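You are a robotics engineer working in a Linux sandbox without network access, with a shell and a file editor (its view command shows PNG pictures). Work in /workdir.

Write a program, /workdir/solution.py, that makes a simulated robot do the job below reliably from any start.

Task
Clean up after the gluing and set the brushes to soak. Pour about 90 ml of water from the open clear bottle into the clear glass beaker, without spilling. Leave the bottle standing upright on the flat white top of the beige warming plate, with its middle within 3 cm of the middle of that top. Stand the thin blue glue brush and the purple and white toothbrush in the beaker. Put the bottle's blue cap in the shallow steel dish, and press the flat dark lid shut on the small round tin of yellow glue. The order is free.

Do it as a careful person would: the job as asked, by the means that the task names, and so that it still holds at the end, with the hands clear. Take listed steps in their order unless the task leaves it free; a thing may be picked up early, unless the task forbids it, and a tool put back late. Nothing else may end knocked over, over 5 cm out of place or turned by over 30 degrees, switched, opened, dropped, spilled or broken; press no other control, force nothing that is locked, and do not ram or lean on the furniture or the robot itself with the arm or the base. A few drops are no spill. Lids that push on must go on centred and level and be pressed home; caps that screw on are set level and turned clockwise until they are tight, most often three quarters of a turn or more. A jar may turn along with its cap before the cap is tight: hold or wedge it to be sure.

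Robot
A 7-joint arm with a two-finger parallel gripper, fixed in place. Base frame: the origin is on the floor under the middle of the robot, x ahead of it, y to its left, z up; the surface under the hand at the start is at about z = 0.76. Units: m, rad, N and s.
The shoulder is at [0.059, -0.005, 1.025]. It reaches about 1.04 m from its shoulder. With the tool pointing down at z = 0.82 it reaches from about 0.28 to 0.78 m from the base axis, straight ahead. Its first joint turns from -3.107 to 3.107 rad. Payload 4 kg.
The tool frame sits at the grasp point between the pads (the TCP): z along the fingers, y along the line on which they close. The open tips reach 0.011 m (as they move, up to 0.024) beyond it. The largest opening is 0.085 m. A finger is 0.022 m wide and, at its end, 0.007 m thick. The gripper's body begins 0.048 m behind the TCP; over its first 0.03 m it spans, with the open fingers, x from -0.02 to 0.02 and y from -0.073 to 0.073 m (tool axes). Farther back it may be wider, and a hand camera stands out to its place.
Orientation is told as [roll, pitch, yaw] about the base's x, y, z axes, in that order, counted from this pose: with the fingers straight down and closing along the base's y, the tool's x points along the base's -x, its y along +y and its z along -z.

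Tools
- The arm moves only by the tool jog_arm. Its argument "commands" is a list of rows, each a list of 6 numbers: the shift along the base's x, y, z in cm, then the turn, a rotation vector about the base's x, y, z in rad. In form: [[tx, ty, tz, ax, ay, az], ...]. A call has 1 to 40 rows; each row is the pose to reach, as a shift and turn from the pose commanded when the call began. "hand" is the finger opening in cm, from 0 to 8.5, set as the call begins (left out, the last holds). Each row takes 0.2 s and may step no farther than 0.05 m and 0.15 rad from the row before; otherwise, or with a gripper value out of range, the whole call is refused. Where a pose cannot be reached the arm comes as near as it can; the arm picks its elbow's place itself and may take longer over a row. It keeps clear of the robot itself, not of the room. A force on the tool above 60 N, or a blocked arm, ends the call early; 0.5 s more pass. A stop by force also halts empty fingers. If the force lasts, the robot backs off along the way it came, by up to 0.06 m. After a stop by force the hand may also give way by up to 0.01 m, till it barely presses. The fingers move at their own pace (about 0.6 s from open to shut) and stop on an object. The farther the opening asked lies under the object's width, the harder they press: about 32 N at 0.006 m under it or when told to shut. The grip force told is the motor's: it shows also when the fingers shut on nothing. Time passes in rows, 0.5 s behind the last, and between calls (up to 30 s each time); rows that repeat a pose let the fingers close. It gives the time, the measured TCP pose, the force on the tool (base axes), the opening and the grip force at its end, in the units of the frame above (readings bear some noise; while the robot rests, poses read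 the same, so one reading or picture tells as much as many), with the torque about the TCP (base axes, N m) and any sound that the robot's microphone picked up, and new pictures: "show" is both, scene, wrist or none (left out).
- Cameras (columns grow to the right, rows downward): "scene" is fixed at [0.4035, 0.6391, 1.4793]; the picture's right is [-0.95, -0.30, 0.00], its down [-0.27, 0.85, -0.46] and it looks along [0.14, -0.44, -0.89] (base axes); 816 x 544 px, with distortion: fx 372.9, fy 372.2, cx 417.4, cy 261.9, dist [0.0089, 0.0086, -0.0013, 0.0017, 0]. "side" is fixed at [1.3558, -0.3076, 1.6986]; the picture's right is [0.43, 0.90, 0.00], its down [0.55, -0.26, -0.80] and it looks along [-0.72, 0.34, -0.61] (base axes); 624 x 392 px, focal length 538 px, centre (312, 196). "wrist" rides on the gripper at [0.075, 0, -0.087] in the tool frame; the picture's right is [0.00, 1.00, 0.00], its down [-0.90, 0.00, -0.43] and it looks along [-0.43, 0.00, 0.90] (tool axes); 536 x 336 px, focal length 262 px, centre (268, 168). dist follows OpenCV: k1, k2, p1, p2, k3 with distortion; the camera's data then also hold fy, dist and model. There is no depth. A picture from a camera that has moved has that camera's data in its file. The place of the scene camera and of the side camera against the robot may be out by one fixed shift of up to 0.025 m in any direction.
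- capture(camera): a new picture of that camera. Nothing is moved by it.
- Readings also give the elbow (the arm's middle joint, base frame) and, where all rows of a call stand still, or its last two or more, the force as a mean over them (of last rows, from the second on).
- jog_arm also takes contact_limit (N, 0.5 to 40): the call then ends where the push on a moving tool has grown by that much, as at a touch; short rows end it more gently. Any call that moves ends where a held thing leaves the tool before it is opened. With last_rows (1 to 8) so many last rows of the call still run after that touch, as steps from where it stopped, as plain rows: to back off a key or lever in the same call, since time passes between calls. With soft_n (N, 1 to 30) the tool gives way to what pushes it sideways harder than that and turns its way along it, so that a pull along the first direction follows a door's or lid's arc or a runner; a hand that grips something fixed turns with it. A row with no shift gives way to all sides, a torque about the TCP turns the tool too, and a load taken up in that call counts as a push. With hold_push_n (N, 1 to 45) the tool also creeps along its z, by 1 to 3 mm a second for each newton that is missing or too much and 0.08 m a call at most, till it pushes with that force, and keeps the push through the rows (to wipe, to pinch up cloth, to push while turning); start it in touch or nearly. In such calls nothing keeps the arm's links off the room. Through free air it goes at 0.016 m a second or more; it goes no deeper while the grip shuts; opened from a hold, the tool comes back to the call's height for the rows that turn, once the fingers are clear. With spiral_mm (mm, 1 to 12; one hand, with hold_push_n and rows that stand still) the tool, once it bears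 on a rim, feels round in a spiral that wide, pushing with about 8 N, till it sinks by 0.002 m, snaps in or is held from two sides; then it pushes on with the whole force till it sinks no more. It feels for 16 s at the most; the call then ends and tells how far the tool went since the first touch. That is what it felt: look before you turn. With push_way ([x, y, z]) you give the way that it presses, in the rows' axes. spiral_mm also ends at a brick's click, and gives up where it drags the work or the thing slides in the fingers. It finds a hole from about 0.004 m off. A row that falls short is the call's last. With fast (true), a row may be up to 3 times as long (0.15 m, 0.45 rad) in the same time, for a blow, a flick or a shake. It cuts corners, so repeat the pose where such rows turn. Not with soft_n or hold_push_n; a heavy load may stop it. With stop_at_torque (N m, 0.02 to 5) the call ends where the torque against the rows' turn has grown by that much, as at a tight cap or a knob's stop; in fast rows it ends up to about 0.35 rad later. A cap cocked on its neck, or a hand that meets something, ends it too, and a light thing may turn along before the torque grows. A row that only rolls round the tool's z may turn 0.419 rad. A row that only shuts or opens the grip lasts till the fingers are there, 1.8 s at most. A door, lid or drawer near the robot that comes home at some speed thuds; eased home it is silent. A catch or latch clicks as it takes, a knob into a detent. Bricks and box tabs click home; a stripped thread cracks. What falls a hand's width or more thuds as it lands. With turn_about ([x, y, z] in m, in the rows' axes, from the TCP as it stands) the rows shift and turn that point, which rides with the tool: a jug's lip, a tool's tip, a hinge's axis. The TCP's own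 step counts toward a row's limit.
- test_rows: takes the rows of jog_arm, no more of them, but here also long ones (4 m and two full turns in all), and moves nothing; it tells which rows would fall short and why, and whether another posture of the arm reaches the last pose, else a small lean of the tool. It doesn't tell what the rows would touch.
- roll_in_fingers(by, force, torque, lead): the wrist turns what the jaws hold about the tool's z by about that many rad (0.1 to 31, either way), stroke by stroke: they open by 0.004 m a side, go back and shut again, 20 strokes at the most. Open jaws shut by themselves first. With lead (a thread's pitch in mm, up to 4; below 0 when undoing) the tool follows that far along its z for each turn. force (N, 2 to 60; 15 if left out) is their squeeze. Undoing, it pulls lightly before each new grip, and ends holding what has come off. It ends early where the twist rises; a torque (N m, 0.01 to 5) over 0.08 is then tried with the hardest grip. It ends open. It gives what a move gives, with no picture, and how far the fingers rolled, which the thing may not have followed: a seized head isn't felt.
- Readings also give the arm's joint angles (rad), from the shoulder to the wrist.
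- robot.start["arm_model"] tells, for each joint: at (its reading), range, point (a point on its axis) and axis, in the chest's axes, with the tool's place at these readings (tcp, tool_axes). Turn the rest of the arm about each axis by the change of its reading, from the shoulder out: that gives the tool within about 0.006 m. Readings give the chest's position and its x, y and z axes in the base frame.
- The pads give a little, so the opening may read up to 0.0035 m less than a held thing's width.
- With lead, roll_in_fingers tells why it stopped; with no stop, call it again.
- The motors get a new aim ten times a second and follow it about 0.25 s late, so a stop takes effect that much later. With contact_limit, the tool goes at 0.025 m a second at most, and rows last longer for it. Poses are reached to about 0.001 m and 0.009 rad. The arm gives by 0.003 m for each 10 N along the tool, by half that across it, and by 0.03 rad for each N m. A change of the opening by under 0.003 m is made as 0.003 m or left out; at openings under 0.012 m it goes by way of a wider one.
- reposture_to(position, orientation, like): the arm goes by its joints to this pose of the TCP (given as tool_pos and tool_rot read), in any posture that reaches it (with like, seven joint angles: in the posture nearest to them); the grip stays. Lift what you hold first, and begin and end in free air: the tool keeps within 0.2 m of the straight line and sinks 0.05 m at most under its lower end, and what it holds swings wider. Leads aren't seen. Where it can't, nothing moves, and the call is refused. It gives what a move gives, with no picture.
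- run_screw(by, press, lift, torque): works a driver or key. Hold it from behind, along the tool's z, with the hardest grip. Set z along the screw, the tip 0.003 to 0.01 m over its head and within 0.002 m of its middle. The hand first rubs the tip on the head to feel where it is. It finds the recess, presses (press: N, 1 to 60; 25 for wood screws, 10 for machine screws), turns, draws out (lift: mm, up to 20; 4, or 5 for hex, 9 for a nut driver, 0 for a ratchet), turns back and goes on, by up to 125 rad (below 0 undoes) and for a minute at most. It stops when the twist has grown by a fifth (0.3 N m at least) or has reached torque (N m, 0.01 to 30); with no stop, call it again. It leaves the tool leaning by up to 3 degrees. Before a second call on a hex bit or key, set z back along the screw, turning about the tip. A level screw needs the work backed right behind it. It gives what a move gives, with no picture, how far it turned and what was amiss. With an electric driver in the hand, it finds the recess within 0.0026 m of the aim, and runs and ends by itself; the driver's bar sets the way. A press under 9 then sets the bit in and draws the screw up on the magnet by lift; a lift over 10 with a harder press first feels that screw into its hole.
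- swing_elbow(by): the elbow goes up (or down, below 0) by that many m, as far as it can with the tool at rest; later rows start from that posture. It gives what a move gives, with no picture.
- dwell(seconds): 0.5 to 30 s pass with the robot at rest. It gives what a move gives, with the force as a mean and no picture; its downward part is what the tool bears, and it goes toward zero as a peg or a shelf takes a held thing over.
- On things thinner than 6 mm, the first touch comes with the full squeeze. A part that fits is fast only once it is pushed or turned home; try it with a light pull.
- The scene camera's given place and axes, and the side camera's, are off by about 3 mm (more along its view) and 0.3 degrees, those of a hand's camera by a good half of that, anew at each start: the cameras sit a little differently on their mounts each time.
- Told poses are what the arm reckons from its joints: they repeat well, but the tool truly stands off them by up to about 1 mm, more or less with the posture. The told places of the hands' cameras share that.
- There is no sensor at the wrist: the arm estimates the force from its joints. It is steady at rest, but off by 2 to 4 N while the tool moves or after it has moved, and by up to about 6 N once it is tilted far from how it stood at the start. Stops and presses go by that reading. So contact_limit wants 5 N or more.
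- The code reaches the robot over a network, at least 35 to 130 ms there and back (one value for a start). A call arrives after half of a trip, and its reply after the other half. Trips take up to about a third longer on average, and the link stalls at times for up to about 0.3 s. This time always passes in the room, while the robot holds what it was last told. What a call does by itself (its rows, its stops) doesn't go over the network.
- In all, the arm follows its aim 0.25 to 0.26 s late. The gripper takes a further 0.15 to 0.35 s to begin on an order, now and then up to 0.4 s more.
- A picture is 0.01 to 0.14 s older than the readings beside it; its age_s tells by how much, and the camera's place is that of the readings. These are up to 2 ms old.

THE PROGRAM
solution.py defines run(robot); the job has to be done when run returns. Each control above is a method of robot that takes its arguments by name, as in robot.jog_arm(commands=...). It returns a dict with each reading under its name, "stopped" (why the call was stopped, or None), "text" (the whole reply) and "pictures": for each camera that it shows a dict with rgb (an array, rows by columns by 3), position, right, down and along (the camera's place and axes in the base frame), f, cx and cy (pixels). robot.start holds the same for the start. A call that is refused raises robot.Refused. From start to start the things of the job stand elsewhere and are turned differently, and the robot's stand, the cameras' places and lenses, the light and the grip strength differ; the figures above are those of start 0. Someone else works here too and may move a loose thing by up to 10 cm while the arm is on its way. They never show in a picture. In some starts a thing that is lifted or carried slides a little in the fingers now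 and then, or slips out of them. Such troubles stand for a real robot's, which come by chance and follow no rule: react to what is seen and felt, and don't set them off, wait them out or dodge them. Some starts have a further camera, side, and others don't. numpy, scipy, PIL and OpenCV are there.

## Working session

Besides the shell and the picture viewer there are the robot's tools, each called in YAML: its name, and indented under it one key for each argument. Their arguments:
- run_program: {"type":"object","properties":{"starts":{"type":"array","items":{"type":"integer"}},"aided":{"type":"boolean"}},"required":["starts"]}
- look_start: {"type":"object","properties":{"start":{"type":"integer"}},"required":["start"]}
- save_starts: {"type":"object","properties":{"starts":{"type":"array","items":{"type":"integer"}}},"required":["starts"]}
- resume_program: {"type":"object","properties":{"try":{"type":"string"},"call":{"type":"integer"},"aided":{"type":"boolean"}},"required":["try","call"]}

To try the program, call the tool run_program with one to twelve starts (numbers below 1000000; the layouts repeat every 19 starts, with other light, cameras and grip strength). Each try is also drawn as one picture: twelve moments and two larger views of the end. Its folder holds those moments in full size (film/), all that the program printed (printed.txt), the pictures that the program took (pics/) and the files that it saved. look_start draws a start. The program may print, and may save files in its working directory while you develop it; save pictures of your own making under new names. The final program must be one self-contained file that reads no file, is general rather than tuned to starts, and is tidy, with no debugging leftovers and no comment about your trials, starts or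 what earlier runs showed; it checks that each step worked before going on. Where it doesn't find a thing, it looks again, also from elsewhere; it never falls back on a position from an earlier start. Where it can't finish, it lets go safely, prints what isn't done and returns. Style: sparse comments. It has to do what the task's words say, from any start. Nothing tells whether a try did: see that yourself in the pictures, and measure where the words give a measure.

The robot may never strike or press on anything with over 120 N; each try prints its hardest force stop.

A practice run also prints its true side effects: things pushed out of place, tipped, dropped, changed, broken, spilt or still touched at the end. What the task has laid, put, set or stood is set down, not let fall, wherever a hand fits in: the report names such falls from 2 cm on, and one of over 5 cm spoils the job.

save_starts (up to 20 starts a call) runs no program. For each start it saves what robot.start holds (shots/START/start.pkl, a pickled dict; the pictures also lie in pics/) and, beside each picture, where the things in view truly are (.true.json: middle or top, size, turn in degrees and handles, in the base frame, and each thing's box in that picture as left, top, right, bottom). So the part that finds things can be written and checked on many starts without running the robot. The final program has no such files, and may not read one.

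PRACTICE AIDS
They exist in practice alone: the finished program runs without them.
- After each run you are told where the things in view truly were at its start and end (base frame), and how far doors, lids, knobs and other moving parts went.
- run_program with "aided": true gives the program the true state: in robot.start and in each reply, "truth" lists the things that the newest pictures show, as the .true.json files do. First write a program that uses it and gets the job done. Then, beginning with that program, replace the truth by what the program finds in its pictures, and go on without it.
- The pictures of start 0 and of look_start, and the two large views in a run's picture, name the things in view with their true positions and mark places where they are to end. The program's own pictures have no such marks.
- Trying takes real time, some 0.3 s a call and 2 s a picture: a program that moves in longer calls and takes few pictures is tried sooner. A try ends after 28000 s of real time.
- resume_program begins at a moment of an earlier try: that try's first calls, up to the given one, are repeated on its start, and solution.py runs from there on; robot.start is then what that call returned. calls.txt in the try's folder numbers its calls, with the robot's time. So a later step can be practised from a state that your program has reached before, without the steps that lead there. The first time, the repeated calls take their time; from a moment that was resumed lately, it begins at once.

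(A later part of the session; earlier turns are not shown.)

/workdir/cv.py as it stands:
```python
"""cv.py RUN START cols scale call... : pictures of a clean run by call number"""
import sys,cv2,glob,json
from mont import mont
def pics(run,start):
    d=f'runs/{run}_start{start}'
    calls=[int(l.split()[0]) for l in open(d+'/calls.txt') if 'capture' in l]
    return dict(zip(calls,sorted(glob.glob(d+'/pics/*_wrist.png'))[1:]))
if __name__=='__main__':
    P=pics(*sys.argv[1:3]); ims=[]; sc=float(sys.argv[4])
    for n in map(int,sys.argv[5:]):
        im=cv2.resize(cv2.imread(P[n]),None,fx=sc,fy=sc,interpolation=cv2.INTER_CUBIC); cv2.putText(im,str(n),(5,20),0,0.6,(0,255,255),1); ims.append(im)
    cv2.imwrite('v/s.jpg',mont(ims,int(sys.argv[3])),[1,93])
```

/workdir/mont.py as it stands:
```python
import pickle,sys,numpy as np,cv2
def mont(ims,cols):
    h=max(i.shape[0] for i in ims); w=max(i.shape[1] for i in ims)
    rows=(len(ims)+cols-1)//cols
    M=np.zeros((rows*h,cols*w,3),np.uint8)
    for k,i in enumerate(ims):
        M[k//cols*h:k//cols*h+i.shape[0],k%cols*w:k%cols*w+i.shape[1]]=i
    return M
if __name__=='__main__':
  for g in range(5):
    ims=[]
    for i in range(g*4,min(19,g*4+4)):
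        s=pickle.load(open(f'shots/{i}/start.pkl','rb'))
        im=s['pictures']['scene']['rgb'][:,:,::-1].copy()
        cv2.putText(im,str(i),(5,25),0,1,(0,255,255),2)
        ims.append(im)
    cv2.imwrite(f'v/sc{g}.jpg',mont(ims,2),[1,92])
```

run_program:
  starts: [70010,71000,71001,71002,71003,71004,71005,71006,71007,71008,71009,71010]

```text
start 70010: the program ran to its end; ended at 574 s after 286 calls; force stops 0; side effects: none; picture: runs/026_start70010/film.png
truly, at the start (base frame, m): rinse bottle middle [0.345, -0.004, 0.828], turned -102.0 degrees; lab beaker middle [0.273, 0.325, 0.807], turned 81.0 degrees; warming plate top [0.547, -0.33, 0.834], turned -90.0 degrees; glue brush middle [0.53, 0.121, 0.766], turned -84.0 degrees; toothbrush middle [0.34, 0.24, 0.765], turned 0.0 degrees; cap middle [0.48, 0.22, 0.773], turned -90.0 degrees; screw dish middle [0.348, 0.146, 0.774], turned 92.0 degrees; tin of ultraviolet glue middle [0.796, 0.219, 0.77], turned 61.0 degrees; black wiping cloth middle [0.395, 0.352, 0.772], its own corners [[0.333, 0.38, 0.764], [0.344, 0.329, 0.782], [0.438, 0.319, 0.791], [0.46, 0.343, 0.76]], 36% lying open
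truly, at the end (base frame, m): rinse bottle middle [0.547, -0.333, 0.902], turned -102.0 degrees; lab beaker middle [0.273, 0.325, 0.807], turned 81.0 degrees; warming plate top [0.547, -0.33, 0.834], turned -90.0 degrees; glue brush middle [0.279, 0.323, 0.825], turned 166.0 degrees; toothbrush middle [0.251, 0.339, 0.847], turned -9.0 degrees; cap middle [0.348, 0.146, 0.782], turned -90.0 degrees; screw dish middle [0.348, 0.146, 0.774], turned 92.0 degrees; tin of ultraviolet glue middle [0.8, 0.215, 0.77], turned 62.0 degrees; black wiping cloth middle [0.395, 0.352, 0.772], its own corners [[0.333, 0.38, 0.764], [0.344, 0.329, 0.782], [0.438, 0.319, 0.791], [0.46, 0.343, 0.76]], 36% lying open; teal screwdriver middle [0.399, 0.555, 0.768], turned 13.0 degrees
truly, parts that move: alcohol dish slides from 0 (shut) to 7 (open) mm: -0 at the start, -0 to -0 on the way, -0 at the end; cell charger key slides from 0 (shut) to 2 (open) mm: -0 at the start, -0 to -0 on the way, -0 at the end; warming plate dial turns from -90 (shut) to 90 (open) degrees: -90 at the start, -90 to -90 on the way, -90 at the end; ultraviolet box lid turns from 0 (shut) to 100 (open) degrees: -0 at the start, -0 to -0 on the way, -0 at the end; flex cable end turns from -100 (shut) to 100 (open) degrees: -0 at the start, -0 to -0 on the way, -0 at the end; warming plate key slides from 0 (shut) to 2 (open) mm: -0 at the start, -0 to -0 on the way, -0 at the end; ultraviolet lamp box key slides from 0 (shut) to 2 (open) mm: -0 at the start, -0 to -0 on the way, -0 at the end
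The job is done.

start 71000: the program ran to its end; ended at 560 s after 287 calls; force stops 0; side effects: none; picture: runs/026_start71000/film.png
truly, at the start (base frame, m): rinse bottle middle [0.267, 0.22, 0.828], turned -4.0 degrees; lab beaker middle [0.223, 0.407, 0.807], turned -60.0 degrees; warming plate top [0.497, -0.08, 0.834], turned -90.0 degrees; glue brush middle [0.716, 0.301, 0.766], turned 149.0 degrees; toothbrush middle [0.29, 0.49, 0.765], turned 0.0 degrees; cap middle [0.43, 0.47, 0.773], turned -90.0 degrees; screw dish middle [0.417, 0.373, 0.774], turned -97.0 degrees; tin of ultraviolet glue middle [0.769, 0.401, 0.77], turned -52.0 degrees; cell charger plug middle [0.218, 0.15, 0.865], turned 90.0 degrees; alcohol dish middle [0.56, 0.43, 0.844], slid to -0.0 (shut 0.0, open 0.007); glue tin lid middle [0.45, 0.24, 0.764], turned -90.0 degrees; tool pot middle [0.555, 0.238, 0.809], turned -90.0 degrees; cell charger cord middle [0.303, 0.132, 0.775]; alcohol dispenser middle [0.56, 0.43, 0.797], turned -90.0 degrees; cell charger key middle [0.548, 0.153, 0.786], slid to -0.0 (shut 0.0, open 0.002)
truly, at the end (base frame, m): rinse bottle middle [0.498, -0.078, 0.902], turned -139.0 degrees; lab beaker middle [0.223, 0.407, 0.807], turned -60.0 degrees; warming plate top [0.497, -0.08, 0.834], turned -90.0 degrees; glue brush middle [0.215, 0.415, 0.827], turned -17.0 degrees; toothbrush middle [0.2, 0.402, 0.847], turned -9.0 degrees; cap middle [0.417, 0.373, 0.782], turned -60.0 degrees; screw dish middle [0.417, 0.373, 0.774], turned -97.0 degrees; tin of ultraviolet glue middle [0.773, 0.398, 0.77], turned -52.0 degrees; cell charger plug middle [0.218, 0.15, 0.865], turned 90.0 degrees; black wiping cloth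 middle [0.345, 0.602, 0.772], its own corners [[0.283, 0.63, 0.764], [0.294, 0.579, 0.782], [0.388, 0.569, 0.791], [0.41, 0.593, 0.76]], 36% lying open; cell charger cord middle [0.303, 0.132, 0.775]
truly, parts that move: alcohol dish slides from 0 (shut) to 7 (open) mm: -0 at the start, -0 to -0 on the way, -0 at the end; cell charger key slides from 0 (shut) to 2 (open) mm: -0 at the start, -0 to -0 on the way, -0 at the end; warming plate dial turns from -90 (shut) to 90 (open) degrees: -90 at the start, -90 to -90 on the way, -90 at the end; ultraviolet box lid turns from 0 (shut) to 100 (open) degrees: -0 at the start, -0 to -0 on the way, -0 at the end; screen cleaner spray trigger turns from 0 (shut) to 20 (open) degrees: -0 at the start, -0 to -0 on the way, -0 at the end; warming plate key slides from 0 (shut) to 2 (open) mm: -0 at the start, -0 to -0 on the way, -0 at the end; ultraviolet lamp box key slides from 0 (shut) to 2 (open) mm: -0 at the start, -0 to -0 on the way, -0 at the end
The job is done.

start 71001: the program ran to its end; ended at 601 s after 298 calls; force stops 0; side effects: none; picture: runs/026_start71001/film.png
truly, at the start (base frame, m): rinse bottle middle [0.438, 0.184, 0.828], turned 114.0 degrees; lab beaker middle [0.318, 0.5, 0.807], turned -176.0 degrees; warming plate top [0.597, -0.13, 0.834], turned -90.0 degrees; glue brush middle [0.58, 0.321, 0.766], turned -84.0 degrees; toothbrush middle [0.39, 0.44, 0.765], turned 0.0 degrees; cap middle [0.53, 0.42, 0.773], turned -90.0 degrees; screw dish middle [0.486, 0.314, 0.774], turned 96.0 degrees; tin of ultraviolet glue middle [0.756, 0.129, 0.77], turned 133.0 degrees; cell charger plug middle [0.318, 0.1, 0.865], turned 90.0 degrees; cell charger cord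 middle [0.403, 0.081, 0.775]; warming plate plug middle [0.318, -0.1, 0.865], turned 90.0 degrees; glue tin lid middle [0.55, 0.19, 0.764], turned -90.0 degrees
truly, at the end (base frame, m): rinse bottle middle [0.598, -0.129, 0.902], turned 40.0 degrees; lab beaker middle [0.318, 0.5, 0.807], turned -176.0 degrees; warming plate top [0.597, -0.13, 0.834], turned -90.0 degrees; glue brush middle [0.325, 0.503, 0.824], turned 178.0 degrees; toothbrush middle [0.292, 0.5, 0.846], turned -15.0 degrees; cap middle [0.486, 0.314, 0.782], turned -30.0 degrees; screw dish middle [0.486, 0.314, 0.774], turned 96.0 degrees; tin of ultraviolet glue middle [0.757, 0.134, 0.77], turned 134.0 degrees; black wiping cloth middle [0.445, 0.552, 0.772], its own corners [[0.383, 0.58, 0.764], [0.394, 0.529, 0.782], [0.488, 0.519, 0.791], [0.51, 0.543, 0.76]], 36% lying open; teal screwdriver middle [0.449, 0.755, 0.768], turned 13.0 degrees
truly, parts that move: cell charger key slides from 0 (shut) to 2 (open) mm: -0 at the start, -0 to -0 on the way, -0 at the end; warming plate dial turns from -90 (shut) to 90 (open) degrees: -90 at the start, -90 to -90 on the way, -90 at the end; ultraviolet box lid turns from 0 (shut) to 100 (open) degrees: -0 at the start, -0 to -0 on the way, -0 at the end; alcohol dish slides from 0 (shut) to 7 (open) mm: -0 at the start, -0 to -0 on the way, -0 at the end; screen cleaner spray trigger turns from 0 (shut) to 20 (open) degrees: -0 at the start, -0 to -0 on the way, -0 at the end; warming plate key slides from 0 (shut) to 2 (open) mm: -0 at the start, -0 to -0 on the way, -0 at the end; ultraviolet lamp box key slides from 0 (shut) to 2 (open) mm: -0 at the start, -0 to -0 on the way, -0 at the end
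The job is done.

start 71002: the program ran to its end; ended at 532 s after 284 calls; force stops 0; side effects: none; picture: runs/026_start71002/film.png
truly, at the start (base frame, m): rinse bottle middle [0.295, -0.006, 0.828], turned 54.0 degrees; lab beaker middle [0.291, 0.249, 0.807], turned 52.0 degrees; warming plate top [0.547, -0.13, 0.834], turned -90.0 degrees; glue brush middle [0.735, 0.204, 0.766], turned -135.0 degrees; toothbrush middle [0.34, 0.44, 0.765], turned 0.0 degrees; cap middle [0.48, 0.42, 0.773], turned -90.0 degrees; screw dish middle [0.435, 0.3, 0.774], turned -90.0 degrees; tin of ultraviolet glue middle [0.699, 0.434, 0.77], turned -140.0 degrees; cell charger plug middle [0.268, 0.1, 0.865], turned 90.0 degrees
truly, at the end (base frame, m): rinse bottle middle [0.547, -0.128, 0.902], turned -100.0 degrees; lab beaker middle [0.291, 0.249, 0.807], turned 52.0 degrees; warming plate top [0.547, -0.13, 0.834], turned -90.0 degrees; glue brush middle [0.296, 0.244, 0.824], turned 151.0 degrees; toothbrush middle [0.277, 0.269, 0.847], turned -33.0 degrees; cap middle [0.434, 0.301, 0.782], turned -165.0 degrees; screw dish middle [0.435, 0.3, 0.774], turned -90.0 degrees; tin of ultraviolet glue middle [0.705, 0.435, 0.77], turned -139.0 degrees; cell charger plug middle [0.268, 0.1, 0.865], turned 90.0 degrees; cell charger cord middle [0.353, 0.082, 0.775]; black wiping cloth middle [0.395, 0.553, 0.772], its own corners [[0.333, 0.58, 0.764], [0.344, 0.529, 0.782], [0.438, 0.519, 0.791], [0.46, 0.543, 0.76]], 36% lying open; warming plate plug middle [0.268, -0.1, 0.865], turned 90.0 degrees; alcohol dish middle [0.61, 0.38, 0.844], slid to -0.0 (shut 0.0, open 0.007)
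truly, parts that move: alcohol dish slides from 0 (shut) to 7 (open) mm: -0 at the start, -0 to -0 on the way, -0 at the end; cell charger key slides from 0 (shut) to 2 (open) mm: -0 at the start, -0 to -0 on the way, -0 at the end; warming plate key slides from 0 (shut) to 2 (open) mm: -0 at the start, -0 to -0 on the way, -0 at the end; warming plate dial turns from -90 (shut) to 90 (open) degrees: -90 at the start, -90 to -90 on the way, -90 at the end; ultraviolet box lid turns from 0 (shut) to 100 (open) degrees: -0 at the start, -0 to -0 on the way, -0 at the end; ultraviolet lamp box key slides from 0 (shut) to 2 (open) mm: -0 at the start, -0 to -0 on the way, -0 at the end; screen cleaner spray trigger turns from 0 (shut) to 20 (open) degrees: -0 at the start, -0 to -0 on the way, -0 at the end
The job is done.

start 71003: the program ran to its end; ended at 511 s after 267 calls; force stops 0; side effects: none; picture: runs/026_start71003/film.png
truly, at the start (base frame, m): rinse bottle middle [0.366, 0.1, 0.828], turned -100.0 degrees; lab beaker middle [0.312, 0.324, 0.807], turned 52.0 degrees; warming plate top [0.547, -0.03, 0.834], turned -90.0 degrees; glue brush middle [0.318, 0.451, 0.766], turned 47.0 degrees; toothbrush middle [0.334, 0.576, 0.765], turned -9.0 degrees; cap middle [0.48, 0.52, 0.773], turned -90.0 degrees; screw dish middle [0.435, 0.4, 0.774], turned -90.0 degrees; tin of ultraviolet glue middle [0.768, 0.264, 0.77], turned -113.0 degrees; warming plate plug middle [0.268, 0.0, 0.865], turned 90.0 degrees; warming plate middle [0.547, -0.03, 0.797], turned 90.0 degrees; warming plate cord middle [0.358, -0.019, 0.774]; warming plate dial middle [0.62, -0.008, 0.791], turned to -90.0 degrees (shut -90.0, open 90.0);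 cell charger plug middle [0.268, 0.2, 0.865], turned 90.0 degrees; cell charger middle [0.547, 0.17, 0.774], turned 90.0 degrees; ultraviolet lamp box plug middle [0.268, -0.27, 0.865], turned 90.0 degrees; cell charger cord middle [0.353, 0.182, 0.775]
truly, at the end (base frame, m): rinse bottle middle [0.55, -0.029, 0.902], turned -176.0 degrees; lab beaker middle [0.312, 0.324, 0.807], turned 52.0 degrees; warming plate top [0.547, -0.03, 0.834], turned -90.0 degrees; glue brush middle [0.309, 0.331, 0.824], turned -32.0 degrees; toothbrush middle [0.335, 0.315, 0.847], turned 172.0 degrees; cap middle [0.435, 0.401, 0.782], turned -150.0 degrees; screw dish middle [0.435, 0.4, 0.774], turned -90.0 degrees; tin of ultraviolet glue middle [0.769, 0.269, 0.77], turned -112.0 degrees; cell charger plug middle [0.268, 0.2, 0.865], turned 90.0 degrees; cell charger cord middle [0.353, 0.182, 0.775]; warming plate plug middle [0.268, 0.0, 0.865], turned 90.0 degrees
truly, parts that move: warming plate dial turns from -90 (shut) to 90 (open) degrees: -90 at the start, -90 to -90 on the way, -90 at the end; cell charger key slides from 0 (shut) to 2 (open) mm: -0 at the start, -0 to -0 on the way, -0 at the end; ultraviolet box lid turns from 0 (shut) to 100 (open) degrees: -0 at the start, -0 to -0 on the way, -0 at the end; screen cleaner spray trigger turns from 0 (shut) to 20 (open) degrees: -0 at the start, -0 to -0 on the way, -0 at the end; alcohol dish slides from 0 (shut) to 7 (open) mm: -0 at the start, -0 to -0 on the way, -0 at the end; warming plate key slides from 0 (shut) to 2 (open) mm: -0 at the start, -0 to -0 on the way, -0 at the end; ultraviolet lamp box key slides from 0 (shut) to 2 (open) mm: -0 at the start, -0 to -0 on the way, -0 at the end
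The job is done.

start 71004: the program ran to its end; ended at 552 s after 289 calls; force stops 0; side effects: none; picture: runs/026_start71004/film.png
truly, at the start (base frame, m): rinse bottle middle [0.506, 0.276, 0.828], turned -27.0 degrees; lab beaker middle [0.381, 0.263, 0.807], turned -7.0 degrees; warming plate top [0.647, -0.08, 0.834], turned -90.0 degrees; glue brush middle [0.627, 0.471, 0.766], turned 89.0 degrees; toothbrush middle [0.44, 0.49, 0.765], turned 0.0 degrees; cap middle [0.58, 0.47, 0.773], turned -90.0 degrees; screw dish middle [0.421, 0.395, 0.774], turned -166.0 degrees; tin of ultraviolet glue middle [0.86, 0.18, 0.77], turned 72.0 degrees; warming plate plug middle [0.368, -0.05, 0.865], turned 90.0 degrees; cell charger plug middle [0.368, 0.15, 0.865], turned 90.0 degrees; warming plate cord middle [0.458, -0.069, 0.774]; cell charger cord middle [0.453, 0.131, 0.775]
truly, at the end (base frame, m): rinse bottle middle [0.648, -0.081, 0.902], turned -125.0 degrees; lab beaker middle [0.381, 0.263, 0.807], turned -7.0 degrees; warming plate top [0.647, -0.08, 0.834], turned -90.0 degrees; glue brush middle [0.384, 0.256, 0.824], turned 112.0 degrees; toothbrush middle [0.369, 0.284, 0.847], turned -37.0 degrees; cap middle [0.421, 0.396, 0.782], turned -135.0 degrees; screw dish middle [0.421, 0.395, 0.774], turned -166.0 degrees; tin of ultraviolet glue middle [0.863, 0.176, 0.77], turned 72.0 degrees; cell charger plug middle [0.368, 0.15, 0.865], turned 90.0 degrees; cell charger cord middle [0.453, 0.131, 0.775]; warming plate plug middle [0.368, -0.05, 0.865], turned 90.0 degrees
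truly, parts that move: cell charger key slides from 0 (shut) to 2 (open) mm: -0 at the start, -0 to -0 on the way, -0 at the end; ultraviolet box lid turns from 0 (shut) to 100 (open) degrees: -0 at the start, -0 to -0 on the way, -0 at the end; warming plate dial turns from -90 (shut) to 90 (open) degrees: -90 at the start, -90 to -90 on the way, -90 at the end; alcohol dish slides from 0 (shut) to 7 (open) mm: -0 at the start, -0 to -0 on the way, -0 at the end; warming plate key slides from 0 (shut) to 2 (open) mm: -0 at the start, -0 to -0 on the way, -0 at the end; screen cleaner spray trigger turns from 0 (shut) to 20 (open) degrees: -0 at the start, -0 to -0 on the way, -0 at the end; ultraviolet lamp box key slides from 0 (shut) to 2 (open) mm: -0 at the start, -0 to -0 on the way, -0 at the end
stand the toothbrush in the beaker: the toothbrush doesn't go into the beaker
The job is done.

start 71005: the program ran to its end; ended at 516 s after 262 calls; force stops 0; side effects: none; picture: runs/026_start71005/film.png
truly, at the start (base frame, m): rinse bottle middle [0.311, 0.159, 0.828], turned 124.0 degrees; lab beaker middle [0.248, 0.3, 0.807], turned 59.0 degrees; warming plate top [0.497, -0.13, 0.834], turned -90.0 degrees; glue brush middle [0.557, 0.433, 0.766], turned 175.0 degrees; toothbrush middle [0.28, 0.426, 0.765], turned -157.0 degrees; cap middle [0.43, 0.42, 0.773], turned -90.0 degrees; screw dish middle [0.385, 0.3, 0.774], turned -90.0 degrees; tin of ultraviolet glue middle [0.725, 0.34, 0.77], turned -3.0 degrees; warming plate middle [0.497, -0.13, 0.797], turned 90.0 degrees; warming plate plug middle [0.218, -0.1, 0.865], turned 90.0 degrees; warming plate dial middle [0.57, -0.108, 0.791], turned to -90.0 degrees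 (shut -90.0, open 90.0); cell charger middle [0.497, 0.07, 0.774], turned 90.0 degrees; cell charger plug middle [0.218, 0.1, 0.865], turned 90.0 degrees; cell charger key middle [0.548, 0.103, 0.786], slid to -0.0 (shut 0.0, open 0.002); warming plate cord middle [0.308, -0.119, 0.774]; cell charger cord middle [0.303, 0.082, 0.775]
truly, at the end (base frame, m): rinse bottle middle [0.498, -0.126, 0.902], turned 33.0 degrees; lab beaker middle [0.248, 0.3, 0.807], turned 59.0 degrees; warming plate top [0.497, -0.13, 0.834], turned -90.0 degrees; glue brush middle [0.244, 0.307, 0.824], turned -23.0 degrees; toothbrush middle [0.224, 0.3, 0.848], turned -21.0 degrees; cap middle [0.386, 0.302, 0.783], turned -179.0 degrees; screw dish middle [0.385, 0.3, 0.774], turned -90.0 degrees; tin of ultraviolet glue middle [0.73, 0.338, 0.77], turned -3.0 degrees; cell charger plug middle [0.218, 0.1, 0.865], turned 90.0 degrees; cell charger cord middle [0.303, 0.082, 0.775]; warming plate plug middle [0.218, -0.1, 0.865], turned 90.0 degrees; black wiping cloth middle [0.345, 0.552, 0.772], its own corners [[0.283, 0.58, 0.764], [0.294, 0.529, 0.782], [0.388, 0.519, 0.791], [0.41, 0.543, 0.76]], 36% lying open
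truly, parts that move: warming plate dial turns from -90 (shut) to 90 (open) degrees: -90 at the start, -90 to -90 on the way, -90 at the end; cell charger key slides from 0 (shut) to 2 (open) mm: -0 at the start, -0 to -0 on the way, -0 at the end; alcohol dish slides from 0 (shut) to 7 (open) mm: -0 at the start, -0 to -0 on the way, -0 at the end; ultraviolet box lid turns from 0 (shut) to 100 (open) degrees: -0 at the start, -0 to -0 on the way, -0 at the end; screen cleaner spray trigger turns from 0 (shut) to 20 (open) degrees: -0 at the start, -0 to -0 on the way, -0 at the end; warming plate key slides from 0 (shut) to 2 (open) mm: -0 at the start, -0 to -0 on the way, -0 at the end; ultraviolet lamp box key slides from 0 (shut) to 2 (open) mm: -0 at the start, -0 to -0 on the way, -0 at the end
The job is done.

start 71006: the program ran to its end; ended at 629 s after 309 calls; force stops 0; side effects: none; picture: runs/026_start71006/film.png
truly, at the start (base frame, m): rinse bottle middle [0.4, 0.162, 0.828], turned -140.0 degrees; lab beaker middle [0.269, 0.289, 0.807], turned 74.0 degrees; warming plate top [0.547, -0.13, 0.834], turned -90.0 degrees; glue brush middle [0.543, 0.388, 0.766], turned -85.0 degrees; toothbrush middle [0.34, 0.44, 0.765], turned 0.0 degrees; cap middle [0.48, 0.42, 0.773], turned -90.0 degrees; screw dish middle [0.444, 0.306, 0.774], turned 50.0 degrees; tin of ultraviolet glue middle [0.716, 0.095, 0.77], turned 63.0 degrees; cell charger plug middle [0.268, 0.1, 0.865], turned 90.0 degrees; glue tin lid middle [0.5, 0.19, 0.764], turned -90.0 degrees; alcohol dish middle [0.61, 0.38, 0.844], slid to -0.0 (shut 0.0, open 0.007); cell charger cord middle [0.353, 0.082, 0.775]; tool pot middle [0.605, 0.188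, 0.809], turned -90.0 degrees; cell charger middle [0.547, 0.07, 0.774], turned 90.0 degrees; cell charger key middle [0.598, 0.103, 0.786], slid to -0.0 (shut 0.0, open 0.002); alcohol dispenser middle [0.61, 0.38, 0.797], turned -90.0 degrees
truly, at the end (base frame, m): rinse bottle middle [0.547, -0.128, 0.902], turned 135.0 degrees; lab beaker middle [0.269, 0.289, 0.807], turned 74.0 degrees; warming plate top [0.547, -0.13, 0.834], turned -90.0 degrees; glue brush middle [0.265, 0.296, 0.824], turned -32.0 degrees; toothbrush middle [0.29, 0.278, 0.847], turned 168.0 degrees; cap middle [0.444, 0.307, 0.782], turned -180.0 degrees; screw dish middle [0.444, 0.306, 0.774], turned 50.0 degrees; tin of ultraviolet glue middle [0.72, 0.098, 0.77], turned 63.0 degrees; cell charger plug middle [0.268, 0.1, 0.865], turned 90.0 degrees; cell charger cord middle [0.353, 0.082, 0.775]; black wiping cloth middle [0.395, 0.552, 0.772], its own corners [[0.333, 0.58, 0.764], [0.344, 0.529, 0.782], [0.438, 0.519, 0.791], [0.46, 0.543, 0.76]], 36% lying open
truly, parts that move: alcohol dish slides from 0 (shut) to 7 (open) mm: -0 at the start, -0 to -0 on the way, -0 at the end; cell charger key slides from 0 (shut) to 2 (open) mm: -0 at the start, -0 to -0 on the way, -0 at the end; warming plate key slides from 0 (shut) to 2 (open) mm: -0 at the start, -0 to -0 on the way, -0 at the end; warming plate dial turns from -90 (shut) to 90 (open) degrees: -90 at the start, -90 to -90 on the way, -90 at the end; ultraviolet box lid turns from 0 (shut) to 100 (open) degrees: -0 at the start, -0 to -0 on the way, -0 at the end; screen cleaner spray trigger turns from 0 (shut) to 20 (open) degrees: -0 at the start, -0 to -0 on the way, -0 at the end; ultraviolet lamp box key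 slides from 0 (shut) to 2 (open) mm: -0 at the start, -0 to -0 on the way, -0 at the end
pour the water: the arm was stopped on its way
The job is done.

start 71007: the program ran to its end; ended at 540 s after 280 calls; force stops 0; side effects: none; picture: runs/026_start71007/film.png
truly, at the start (base frame, m): rinse bottle middle [0.321, 0.047, 0.828], turned -15.0 degrees; lab beaker middle [0.27, 0.392, 0.807], turned -90.0 degrees; warming plate top [0.497, -0.08, 0.834], turned -90.0 degrees; glue brush middle [0.664, 0.204, 0.766], turned -52.0 degrees; toothbrush middle [0.299, 0.495, 0.765], turned 17.0 degrees; cap middle [0.43, 0.47, 0.773], turned -90.0 degrees; screw dish middle [0.329, 0.259, 0.774], turned -54.0 degrees; tin of ultraviolet glue middle [0.721, 0.338, 0.77], turned -163.0 degrees; cell charger plug middle [0.218, 0.15, 0.865], turned 90.0 degrees; cell charger cord middle [0.303, 0.132, 0.775]
truly, at the end (base frame, m): rinse bottle middle [0.499, -0.08, 0.902], turned -90.0 degrees; lab beaker middle [0.27, 0.392, 0.807], turned -90.0 degrees; warming plate top [0.497, -0.08, 0.834], turned -90.0 degrees; glue brush middle [0.26, 0.399, 0.827], turned -19.0 degrees; toothbrush middle [0.247, 0.386, 0.847], turned -10.0 degrees; cap middle [0.329, 0.259, 0.782], turned 0.0 degrees; screw dish middle [0.329, 0.259, 0.774], turned -54.0 degrees; tin of ultraviolet glue middle [0.723, 0.334, 0.77], turned -165.0 degrees; cell charger plug middle [0.218, 0.15, 0.865], turned 90.0 degrees; cell charger cord middle [0.303, 0.132, 0.775]; black wiping cloth middle [0.345, 0.602, 0.772], its own corners [[0.283, 0.63, 0.764], [0.294, 0.579, 0.782], [0.388, 0.569, 0.791], [0.41, 0.593, 0.76]], 36% lying open; alcohol dish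 middle [0.56, 0.43, 0.844], slid to -0.0 (shut 0.0, open 0.007)
truly, parts that move: alcohol dish slides from 0 (shut) to 7 (open) mm: -0 at the start, -0 to -0 on the way, -0 at the end; cell charger key slides from 0 (shut) to 2 (open) mm: -0 at the start, -0 to -0 on the way, -0 at the end; warming plate key slides from 0 (shut) to 2 (open) mm: -0 at the start, -0 to -0 on the way, -0 at the end; warming plate dial turns from -90 (shut) to 90 (open) degrees: -90 at the start, -90 to -90 on the way, -90 at the end; ultraviolet box lid turns from 0 (shut) to 100 (open) degrees: -0 at the start, -0 to -0 on the way, -0 at the end; ultraviolet lamp box key slides from 0 (shut) to 2 (open) mm: -0 at the start, -0 to -0 on the way, -0 at the end; screen cleaner spray trigger turns from 0 (shut) to 20 (open) degrees: -0 at the start, -0 to -0 on the way, -0 at the end
The job is done.

start 71008: the program ran to its end; ended at 614 s after 303 calls; force stops 0; side effects: none; picture: runs/026_start71008/film.png
truly, at the start (base frame, m): rinse bottle middle [0.264, 0.294, 0.828], turned 59.0 degrees; lab beaker middle [0.253, 0.394, 0.807], turned 179.0 degrees; warming plate top [0.497, -0.03, 0.834], turned -90.0 degrees; glue brush middle [0.475, 0.57, 0.766], turned -88.0 degrees; toothbrush middle [0.269, 0.552, 0.765], turned -144.0 degrees; cap middle [0.43, 0.52, 0.773], turned -90.0 degrees; screw dish middle [0.385, 0.4, 0.774], turned -90.0 degrees; tin of ultraviolet glue middle [0.643, 0.516, 0.77], turned -144.0 degrees; cell charger plug middle [0.218, 0.2, 0.865], turned 90.0 degrees
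truly, at the end (base frame, m): rinse bottle middle [0.498, -0.027, 0.902], turned -30.0 degrees; lab beaker middle [0.253, 0.394, 0.807], turned 179.0 degrees; warming plate top [0.497, -0.03, 0.834], turned -90.0 degrees; glue brush middle [0.246, 0.4, 0.824], turned -26.0 degrees; toothbrush middle [0.229, 0.395, 0.848], turned -24.0 degrees; cap middle [0.385, 0.399, 0.782], turned 60.0 degrees; screw dish middle [0.385, 0.4, 0.774], turned -90.0 degrees; tin of ultraviolet glue middle [0.647, 0.515, 0.77], turned -144.0 degrees; cell charger plug middle [0.218, 0.2, 0.865], turned 90.0 degrees; cell charger cord middle [0.303, 0.182, 0.775]; warming plate plug middle [0.218, 0.0, 0.865], turned 90.0 degrees
truly, parts that move: cell charger key slides from 0 (shut) to 2 (open) mm: -0 at the start, -0 to -0 on the way, -0 at the end; alcohol dish slides from 0 (shut) to 7 (open) mm: -0 at the start, -0 to -0 on the way, -0 at the end; warming plate dial turns from -90 (shut) to 90 (open) degrees: -90 at the start, -90 to -90 on the way, -90 at the end; ultraviolet box lid turns from 0 (shut) to 100 (open) degrees: -0 at the start, -0 to -0 on the way, -0 at the end; screen cleaner spray trigger turns from 0 (shut) to 20 (open) degrees: -0 at the start, -0 to -0 on the way, -0 at the end; warming plate key slides from 0 (shut) to 2 (open) mm: -0 at the start, -0 to -0 on the way, -0 at the end; ultraviolet lamp box key slides from 0 (shut) to 2 (open) mm: -0 at the start, -0 to -0 on the way, -0 at the end
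The job is done.

start 71009: the program ran to its end; ended at 587 s after 280 calls; force stops 0; side effects: none; picture: runs/026_start71009/film.png
truly, at the start (base frame, m): rinse bottle middle [0.452, 0.37, 0.828], turned -175.0 degrees; lab beaker middle [0.219, 0.595, 0.807], turned -72.0 degrees; warming plate top [0.497, -0.08, 0.834], turned -90.0 degrees; glue brush middle [0.64, 0.461, 0.766], turned -103.0 degrees; toothbrush middle [0.286, 0.479, 0.765], turned 5.0 degrees; cap middle [0.43, 0.47, 0.773], turned -90.0 degrees; screw dish middle [0.344, 0.362, 0.774], turned 173.0 degrees; tin of ultraviolet glue middle [0.658, 0.191, 0.77], turned -89.0 degrees; cell charger plug middle [0.218, 0.15, 0.865], turned 90.0 degrees
truly, at the end (base frame, m): rinse bottle middle [0.498, -0.084, 0.902], turned 118.0 degrees; lab beaker middle [0.219, 0.595, 0.807], turned -72.0 degrees; warming plate top [0.497, -0.08, 0.834], turned -90.0 degrees; glue brush middle [0.226, 0.596, 0.825], turned 180.0 degrees; toothbrush middle [0.242, 0.582, 0.848], turned 179.0 degrees; cap middle [0.345, 0.363, 0.782], turned 75.0 degrees; screw dish middle [0.344, 0.362, 0.774], turned 173.0 degrees; tin of ultraviolet glue middle [0.654, 0.191, 0.77], turned -89.0 degrees; black wiping cloth middle [0.345, 0.602, 0.772], its own corners [[0.283, 0.63, 0.764], [0.294, 0.579, 0.782], [0.388, 0.569, 0.791], [0.41, 0.593, 0.76]], 36% lying open; teal screwdriver middle [0.349, 0.805, 0.768], turned 13.0 degrees
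truly, parts that move: alcohol dish slides from 0 (shut) to 7 (open) mm: -0 at the start, -0 to -0 on the way, -0 at the end; cell charger key slides from 0 (shut) to 2 (open) mm: -0 at the start, -0 to -0 on the way, -0 at the end; warming plate key slides from 0 (shut) to 2 (open) mm: -0 at the start, -0 to -0 on the way, -0 at the end; warming plate dial turns from -90 (shut) to 90 (open) degrees: -90 at the start, -90 to -90 on the way, -90 at the end; ultraviolet box lid turns from 0 (shut) to 100 (open) degrees: -0 at the start, -0 to -0 on the way, -0 at the end; screen cleaner spray trigger turns from 0 (shut) to 20 (open) degrees: -0 at the start, -0 to -0 on the way, -0 at the end; ultraviolet lamp box key slides from 0 (shut) to 2 (open) mm: -0 at the start, -0 to -0 on the way, -0 at the end
The job is done.

start 71010: the program ran to its end; ended at 1302 s after 947 calls; force stops 0; side effects: rinse bottle tipped; spilled 71 ml or g; something was spilt; picture: runs/026_start71010/film.png
truly, at the start (base frame, m): rinse bottle middle [0.303, -0.398, 0.828], turned -129.0 degrees; lab beaker middle [0.271, -0.188, 0.807], turned -107.0 degrees; warming plate top [0.547, -0.53, 0.834], turned -90.0 degrees; glue brush middle [0.589, -0.134, 0.766], turned -17.0 degrees; toothbrush middle [0.34, 0.04, 0.765], turned 0.0 degrees; cap middle [0.48, 0.02, 0.773], turned -90.0 degrees; screw dish middle [0.435, -0.1, 0.774], turned -90.0 degrees; tin of ultraviolet glue middle [0.771, 0.025, 0.77], turned -119.0 degrees; cell charger plug middle [0.268, -0.3, 0.865], turned 90.0 degrees; cell charger cord middle [0.353, -0.318, 0.775]; glue tin lid middle [0.5, -0.21, 0.764], turned -90.0 degrees; tool pot middle [0.605, -0.212, 0.809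], turned -90.0 degrees; alcohol dish middle [0.61, -0.02, 0.844], slid to -0.0 (shut 0.0, open 0.007); cell charger middle [0.547, -0.33, 0.774], turned 90.0 degrees; cell charger key middle [0.598, -0.297, 0.786], slid to -0.0 (shut 0.0, open 0.002); warming plate plug middle [0.268, -0.5, 0.865], turned 90.0 degrees
truly, at the end (base frame, m): rinse bottle middle [0.328, -0.394, 0.795], turned -91.0 degrees; lab beaker middle [0.271, -0.189, 0.807], turned -106.0 degrees; warming plate top [0.547, -0.53, 0.834], turned -90.0 degrees; glue brush middle [0.264, -0.192, 0.824], turned 33.0 degrees; toothbrush middle [0.259, -0.21, 0.848], turned 34.0 degrees; cap middle [0.436, -0.099, 0.782], turned 166.0 degrees; screw dish middle [0.435, -0.1, 0.774], turned -90.0 degrees; tin of ultraviolet glue middle [0.774, 0.022, 0.77], turned -119.0 degrees; cell charger plug middle [0.268, -0.3, 0.865], turned 90.0 degrees; cell charger cord middle [0.353, -0.318, 0.775]; black wiping cloth middle [0.395, 0.152, 0.772], its own corners [[0.333, 0.18, 0.764], [0.344, 0.129, 0.782], [0.438, 0.119, 0.791], [0.46, 0.143, 0.76]], 36% lying open; warming plate plug middle [0.268, -0.5, 0.865], turned 90.0 degrees; alcohol dish middle [0.61, -0.02, 0.844], slid to -0.0 (shut 0.0, open 0.007)
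truly, parts that move: alcohol dish slides from 0 (shut) to 7 (open) mm: -0 at the start, -0 to -0 on the way, -0 at the end; cell charger key slides from 0 (shut) to 2 (open) mm: -0 at the start, -0 to -0 on the way, -0 at the end; flex cable end turns from -100 (shut) to 100 (open) degrees: -0 at the start, -0 to -0 on the way, -0 at the end; warming plate key slides from 0 (shut) to 2 (open) mm: -0 at the start, -0 to -0 on the way, -0 at the end; warming plate dial turns from -90 (shut) to 90 (open) degrees: -90 at the start, -90 to -90 on the way, -90 at the end; screen cleaner spray trigger turns from 0 (shut) to 20 (open) degrees: -0 at the start, -0 to -0 on the way, -0 at the end
pour the water: too little water has come out
pour the water: the bottle is nowhere to be seen
pour the water: the bottle is nowhere to be seen
park the bottle: the bottle is nowhere to be seen
park the bottle: the bottle is nowhere to be seen
park the bottle: the bottle is nowhere to be seen
pour the water: the bottle is nowhere to be seen
pour the water: the bottle is nowhere to be seen
park the bottle: the bottle is nowhere to be seen
park the bottle: the bottle is nowhere to be seen
pour the water: the bottle is nowhere to be seen
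park the bottle: the bottle is nowhere to be seen
Not done: pour the water; park the bottle
```

View /workdir/runs/026_start71010/film.png

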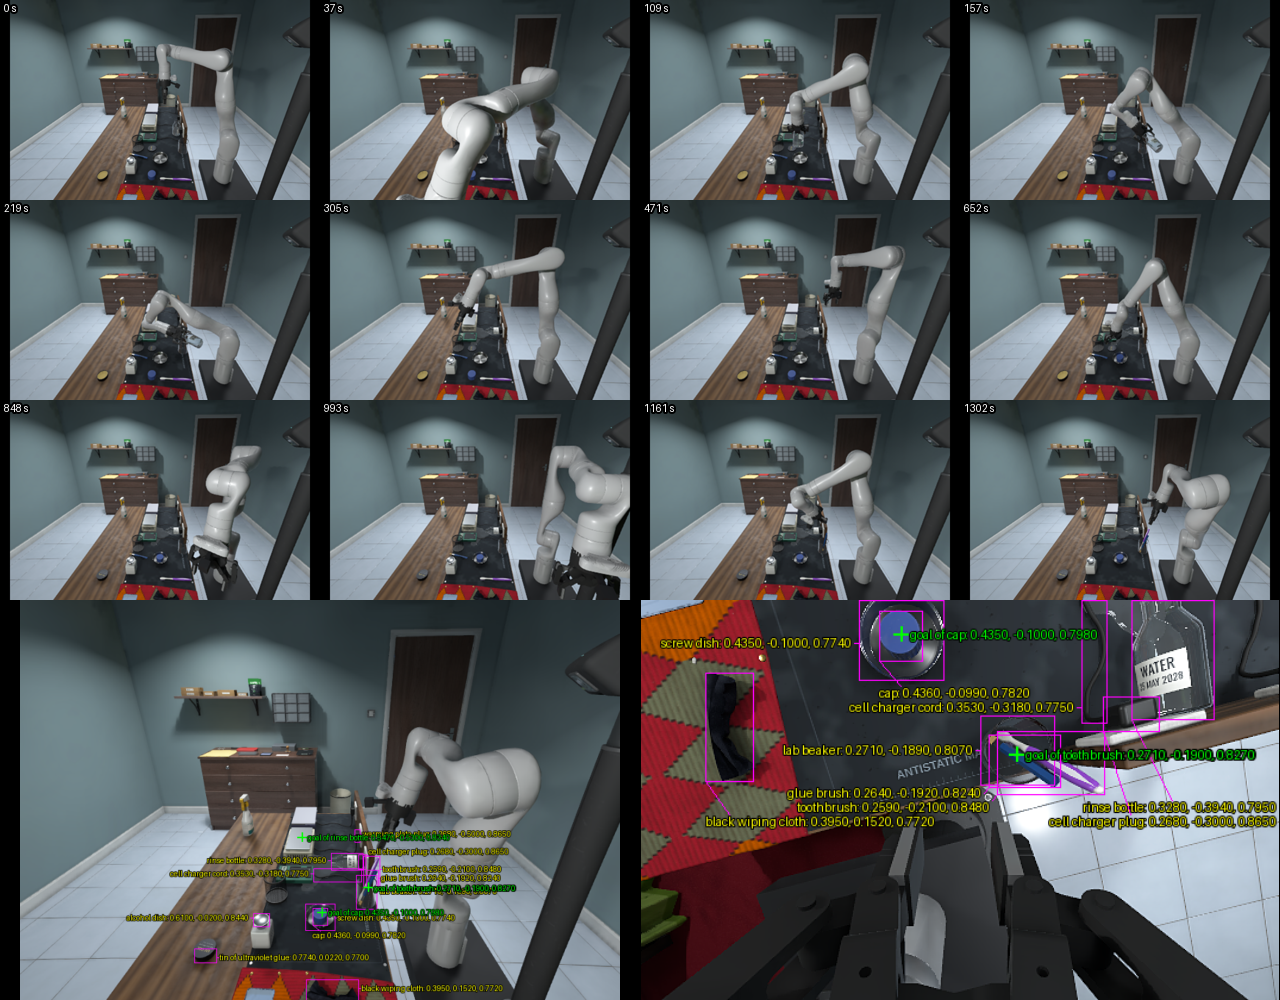

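```bash
cd /workdir; sed -n 41,260p runs/026_start71010/calls.txt | awk '{printf "%s:%s:%s ",$1,int($2),substr($4,1,3)}'
```

```text
41:77:jog 42:88:rep 43:91:jog 44:91:cap 45:92:jog 46:92:cap 47:95:jog 48:98:jog 49:100:jog 50:102:jog 51:102:cap 52:107:jog 53:108:jog 54:108:cap 55:112:jog 56:114:jog 57:114:cap 58:116:jog 59:116:cap 60:118:dwe 61:118:cap 62:125:jog 63:129:dwe 64:132:jog 65:135:jog 66:137:dwe 67:137:cap 68:140:jog 69:143:jog 70:143:cap 71:145:jog 72:145:cap 73:146:dwe 74:147:cap 75:148:jog 76:148:cap 77:150:dwe 78:150:cap 79:152:jog 80:152:cap 81:153:dwe 82:153:cap 83:155:jog 84:155:cap 85:157:dwe 86:157:cap 87:159:jog 88:159:cap 89:160:dwe 90:160:cap 91:162:jog 92:162:cap 93:164:dwe 94:164:cap 95:166:jog 96:166:cap 97:167:dwe 98:167:cap 99:169:jog 100:169:cap 101:171:dwe 102:171:cap 103:173:jog 104:173:cap 105:175:dwe 106:175:cap 107:176:jog 108:176:cap 109:178:dwe 110:178:cap 111:179:jog 112:180:cap 113:181:dwe 114:181:cap 115:183:jog 116:183:cap 117:184:dwe 118:185:cap 119:186:jog 120:186:cap 121:188:dwe 122:188:cap 123:190:jog 124:190:cap 125:191:dwe 126:191:cap 127:193:jog 128:193:cap 129:195:dwe 130:195:cap 131:196:jog 132:196:cap 133:198:dwe 134:198:cap 135:200:jog 136:200:cap 137:201:dwe 138:201:cap 139:203:jog 140:203:cap 141:205:dwe 142:205:cap 143:207:jog 144:207:cap 145:208:dwe 146:208:cap 147:210:jog 148:211:cap 149:212:dwe 150:212:cap 151:215:jog 152:215:cap 153:216:dwe 154:216:cap 155:218:jog 156:223:dwe 157:228:jog 158:231:jog 159:232:dwe 160:232:cap 161:235:jog 162:239:jog 163:241:jog 164:241:cap 165:243:jog 166:244:jog 167:247:jog 168:249:jog 169:250:jog 170:252:jog 171:257:rep 172:259:jog 173:259:cap 174:262:jog 175:268:rep 176:268:cap 177:270:rep 178:270:cap 179:273:rep 180:273:cap 181:275:rep 182:275:cap 183:276:rep 184:276:cap 185:279:rep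 186:279:cap 187:285:rep 188:285:cap 189:287:rep 190:287:cap 191:289:rep 192:289:cap 193:291:rep 194:291:cap 195:293:rep 196:293:cap 197:296:rep 198:296:cap 199:299:rep 200:299:cap 201:301:rep 202:301:cap 203:303:rep 204:303:cap 205:305:rep 206:305:cap 207:306:rep 208:307:cap 209:308:rep 210:308:cap 211:310:rep 212:310:cap 213:311:rep 214:312:cap 215:314:rep 216:314:cap 217:317:rep 218:317:cap 219:318:rep 220:318:cap 221:321:rep 222:321:cap 223:322:rep 224:322:cap 225:324:rep 226:324:cap 227:330:rep 228:330:cap 229:332:rep 230:332:cap 231:334:rep 232:334:cap 233:336:rep 234:336:cap 235:338:rep 236:338:cap 237:340:rep 238:341:cap 239:346:rep 240:346:cap 241:348:rep 242:348:cap 243:350:rep 244:350:cap 245:352:rep 246:352:cap 247:355:rep 248:355:cap 249:356:rep 250:356:cap 251:359:rep 252:359:cap 253:361:rep 254:361:cap 255:363:rep 256:363:cap 257:365:rep 258:365:cap 259:367:rep 260:367:cap 
```

```bash
cd /workdir && python3 cv.py 026 71010 4 0.65 46 51 54 57 59 61 67 70 82 102 122 134 146 154 160 164
```

```text
(no output)
```

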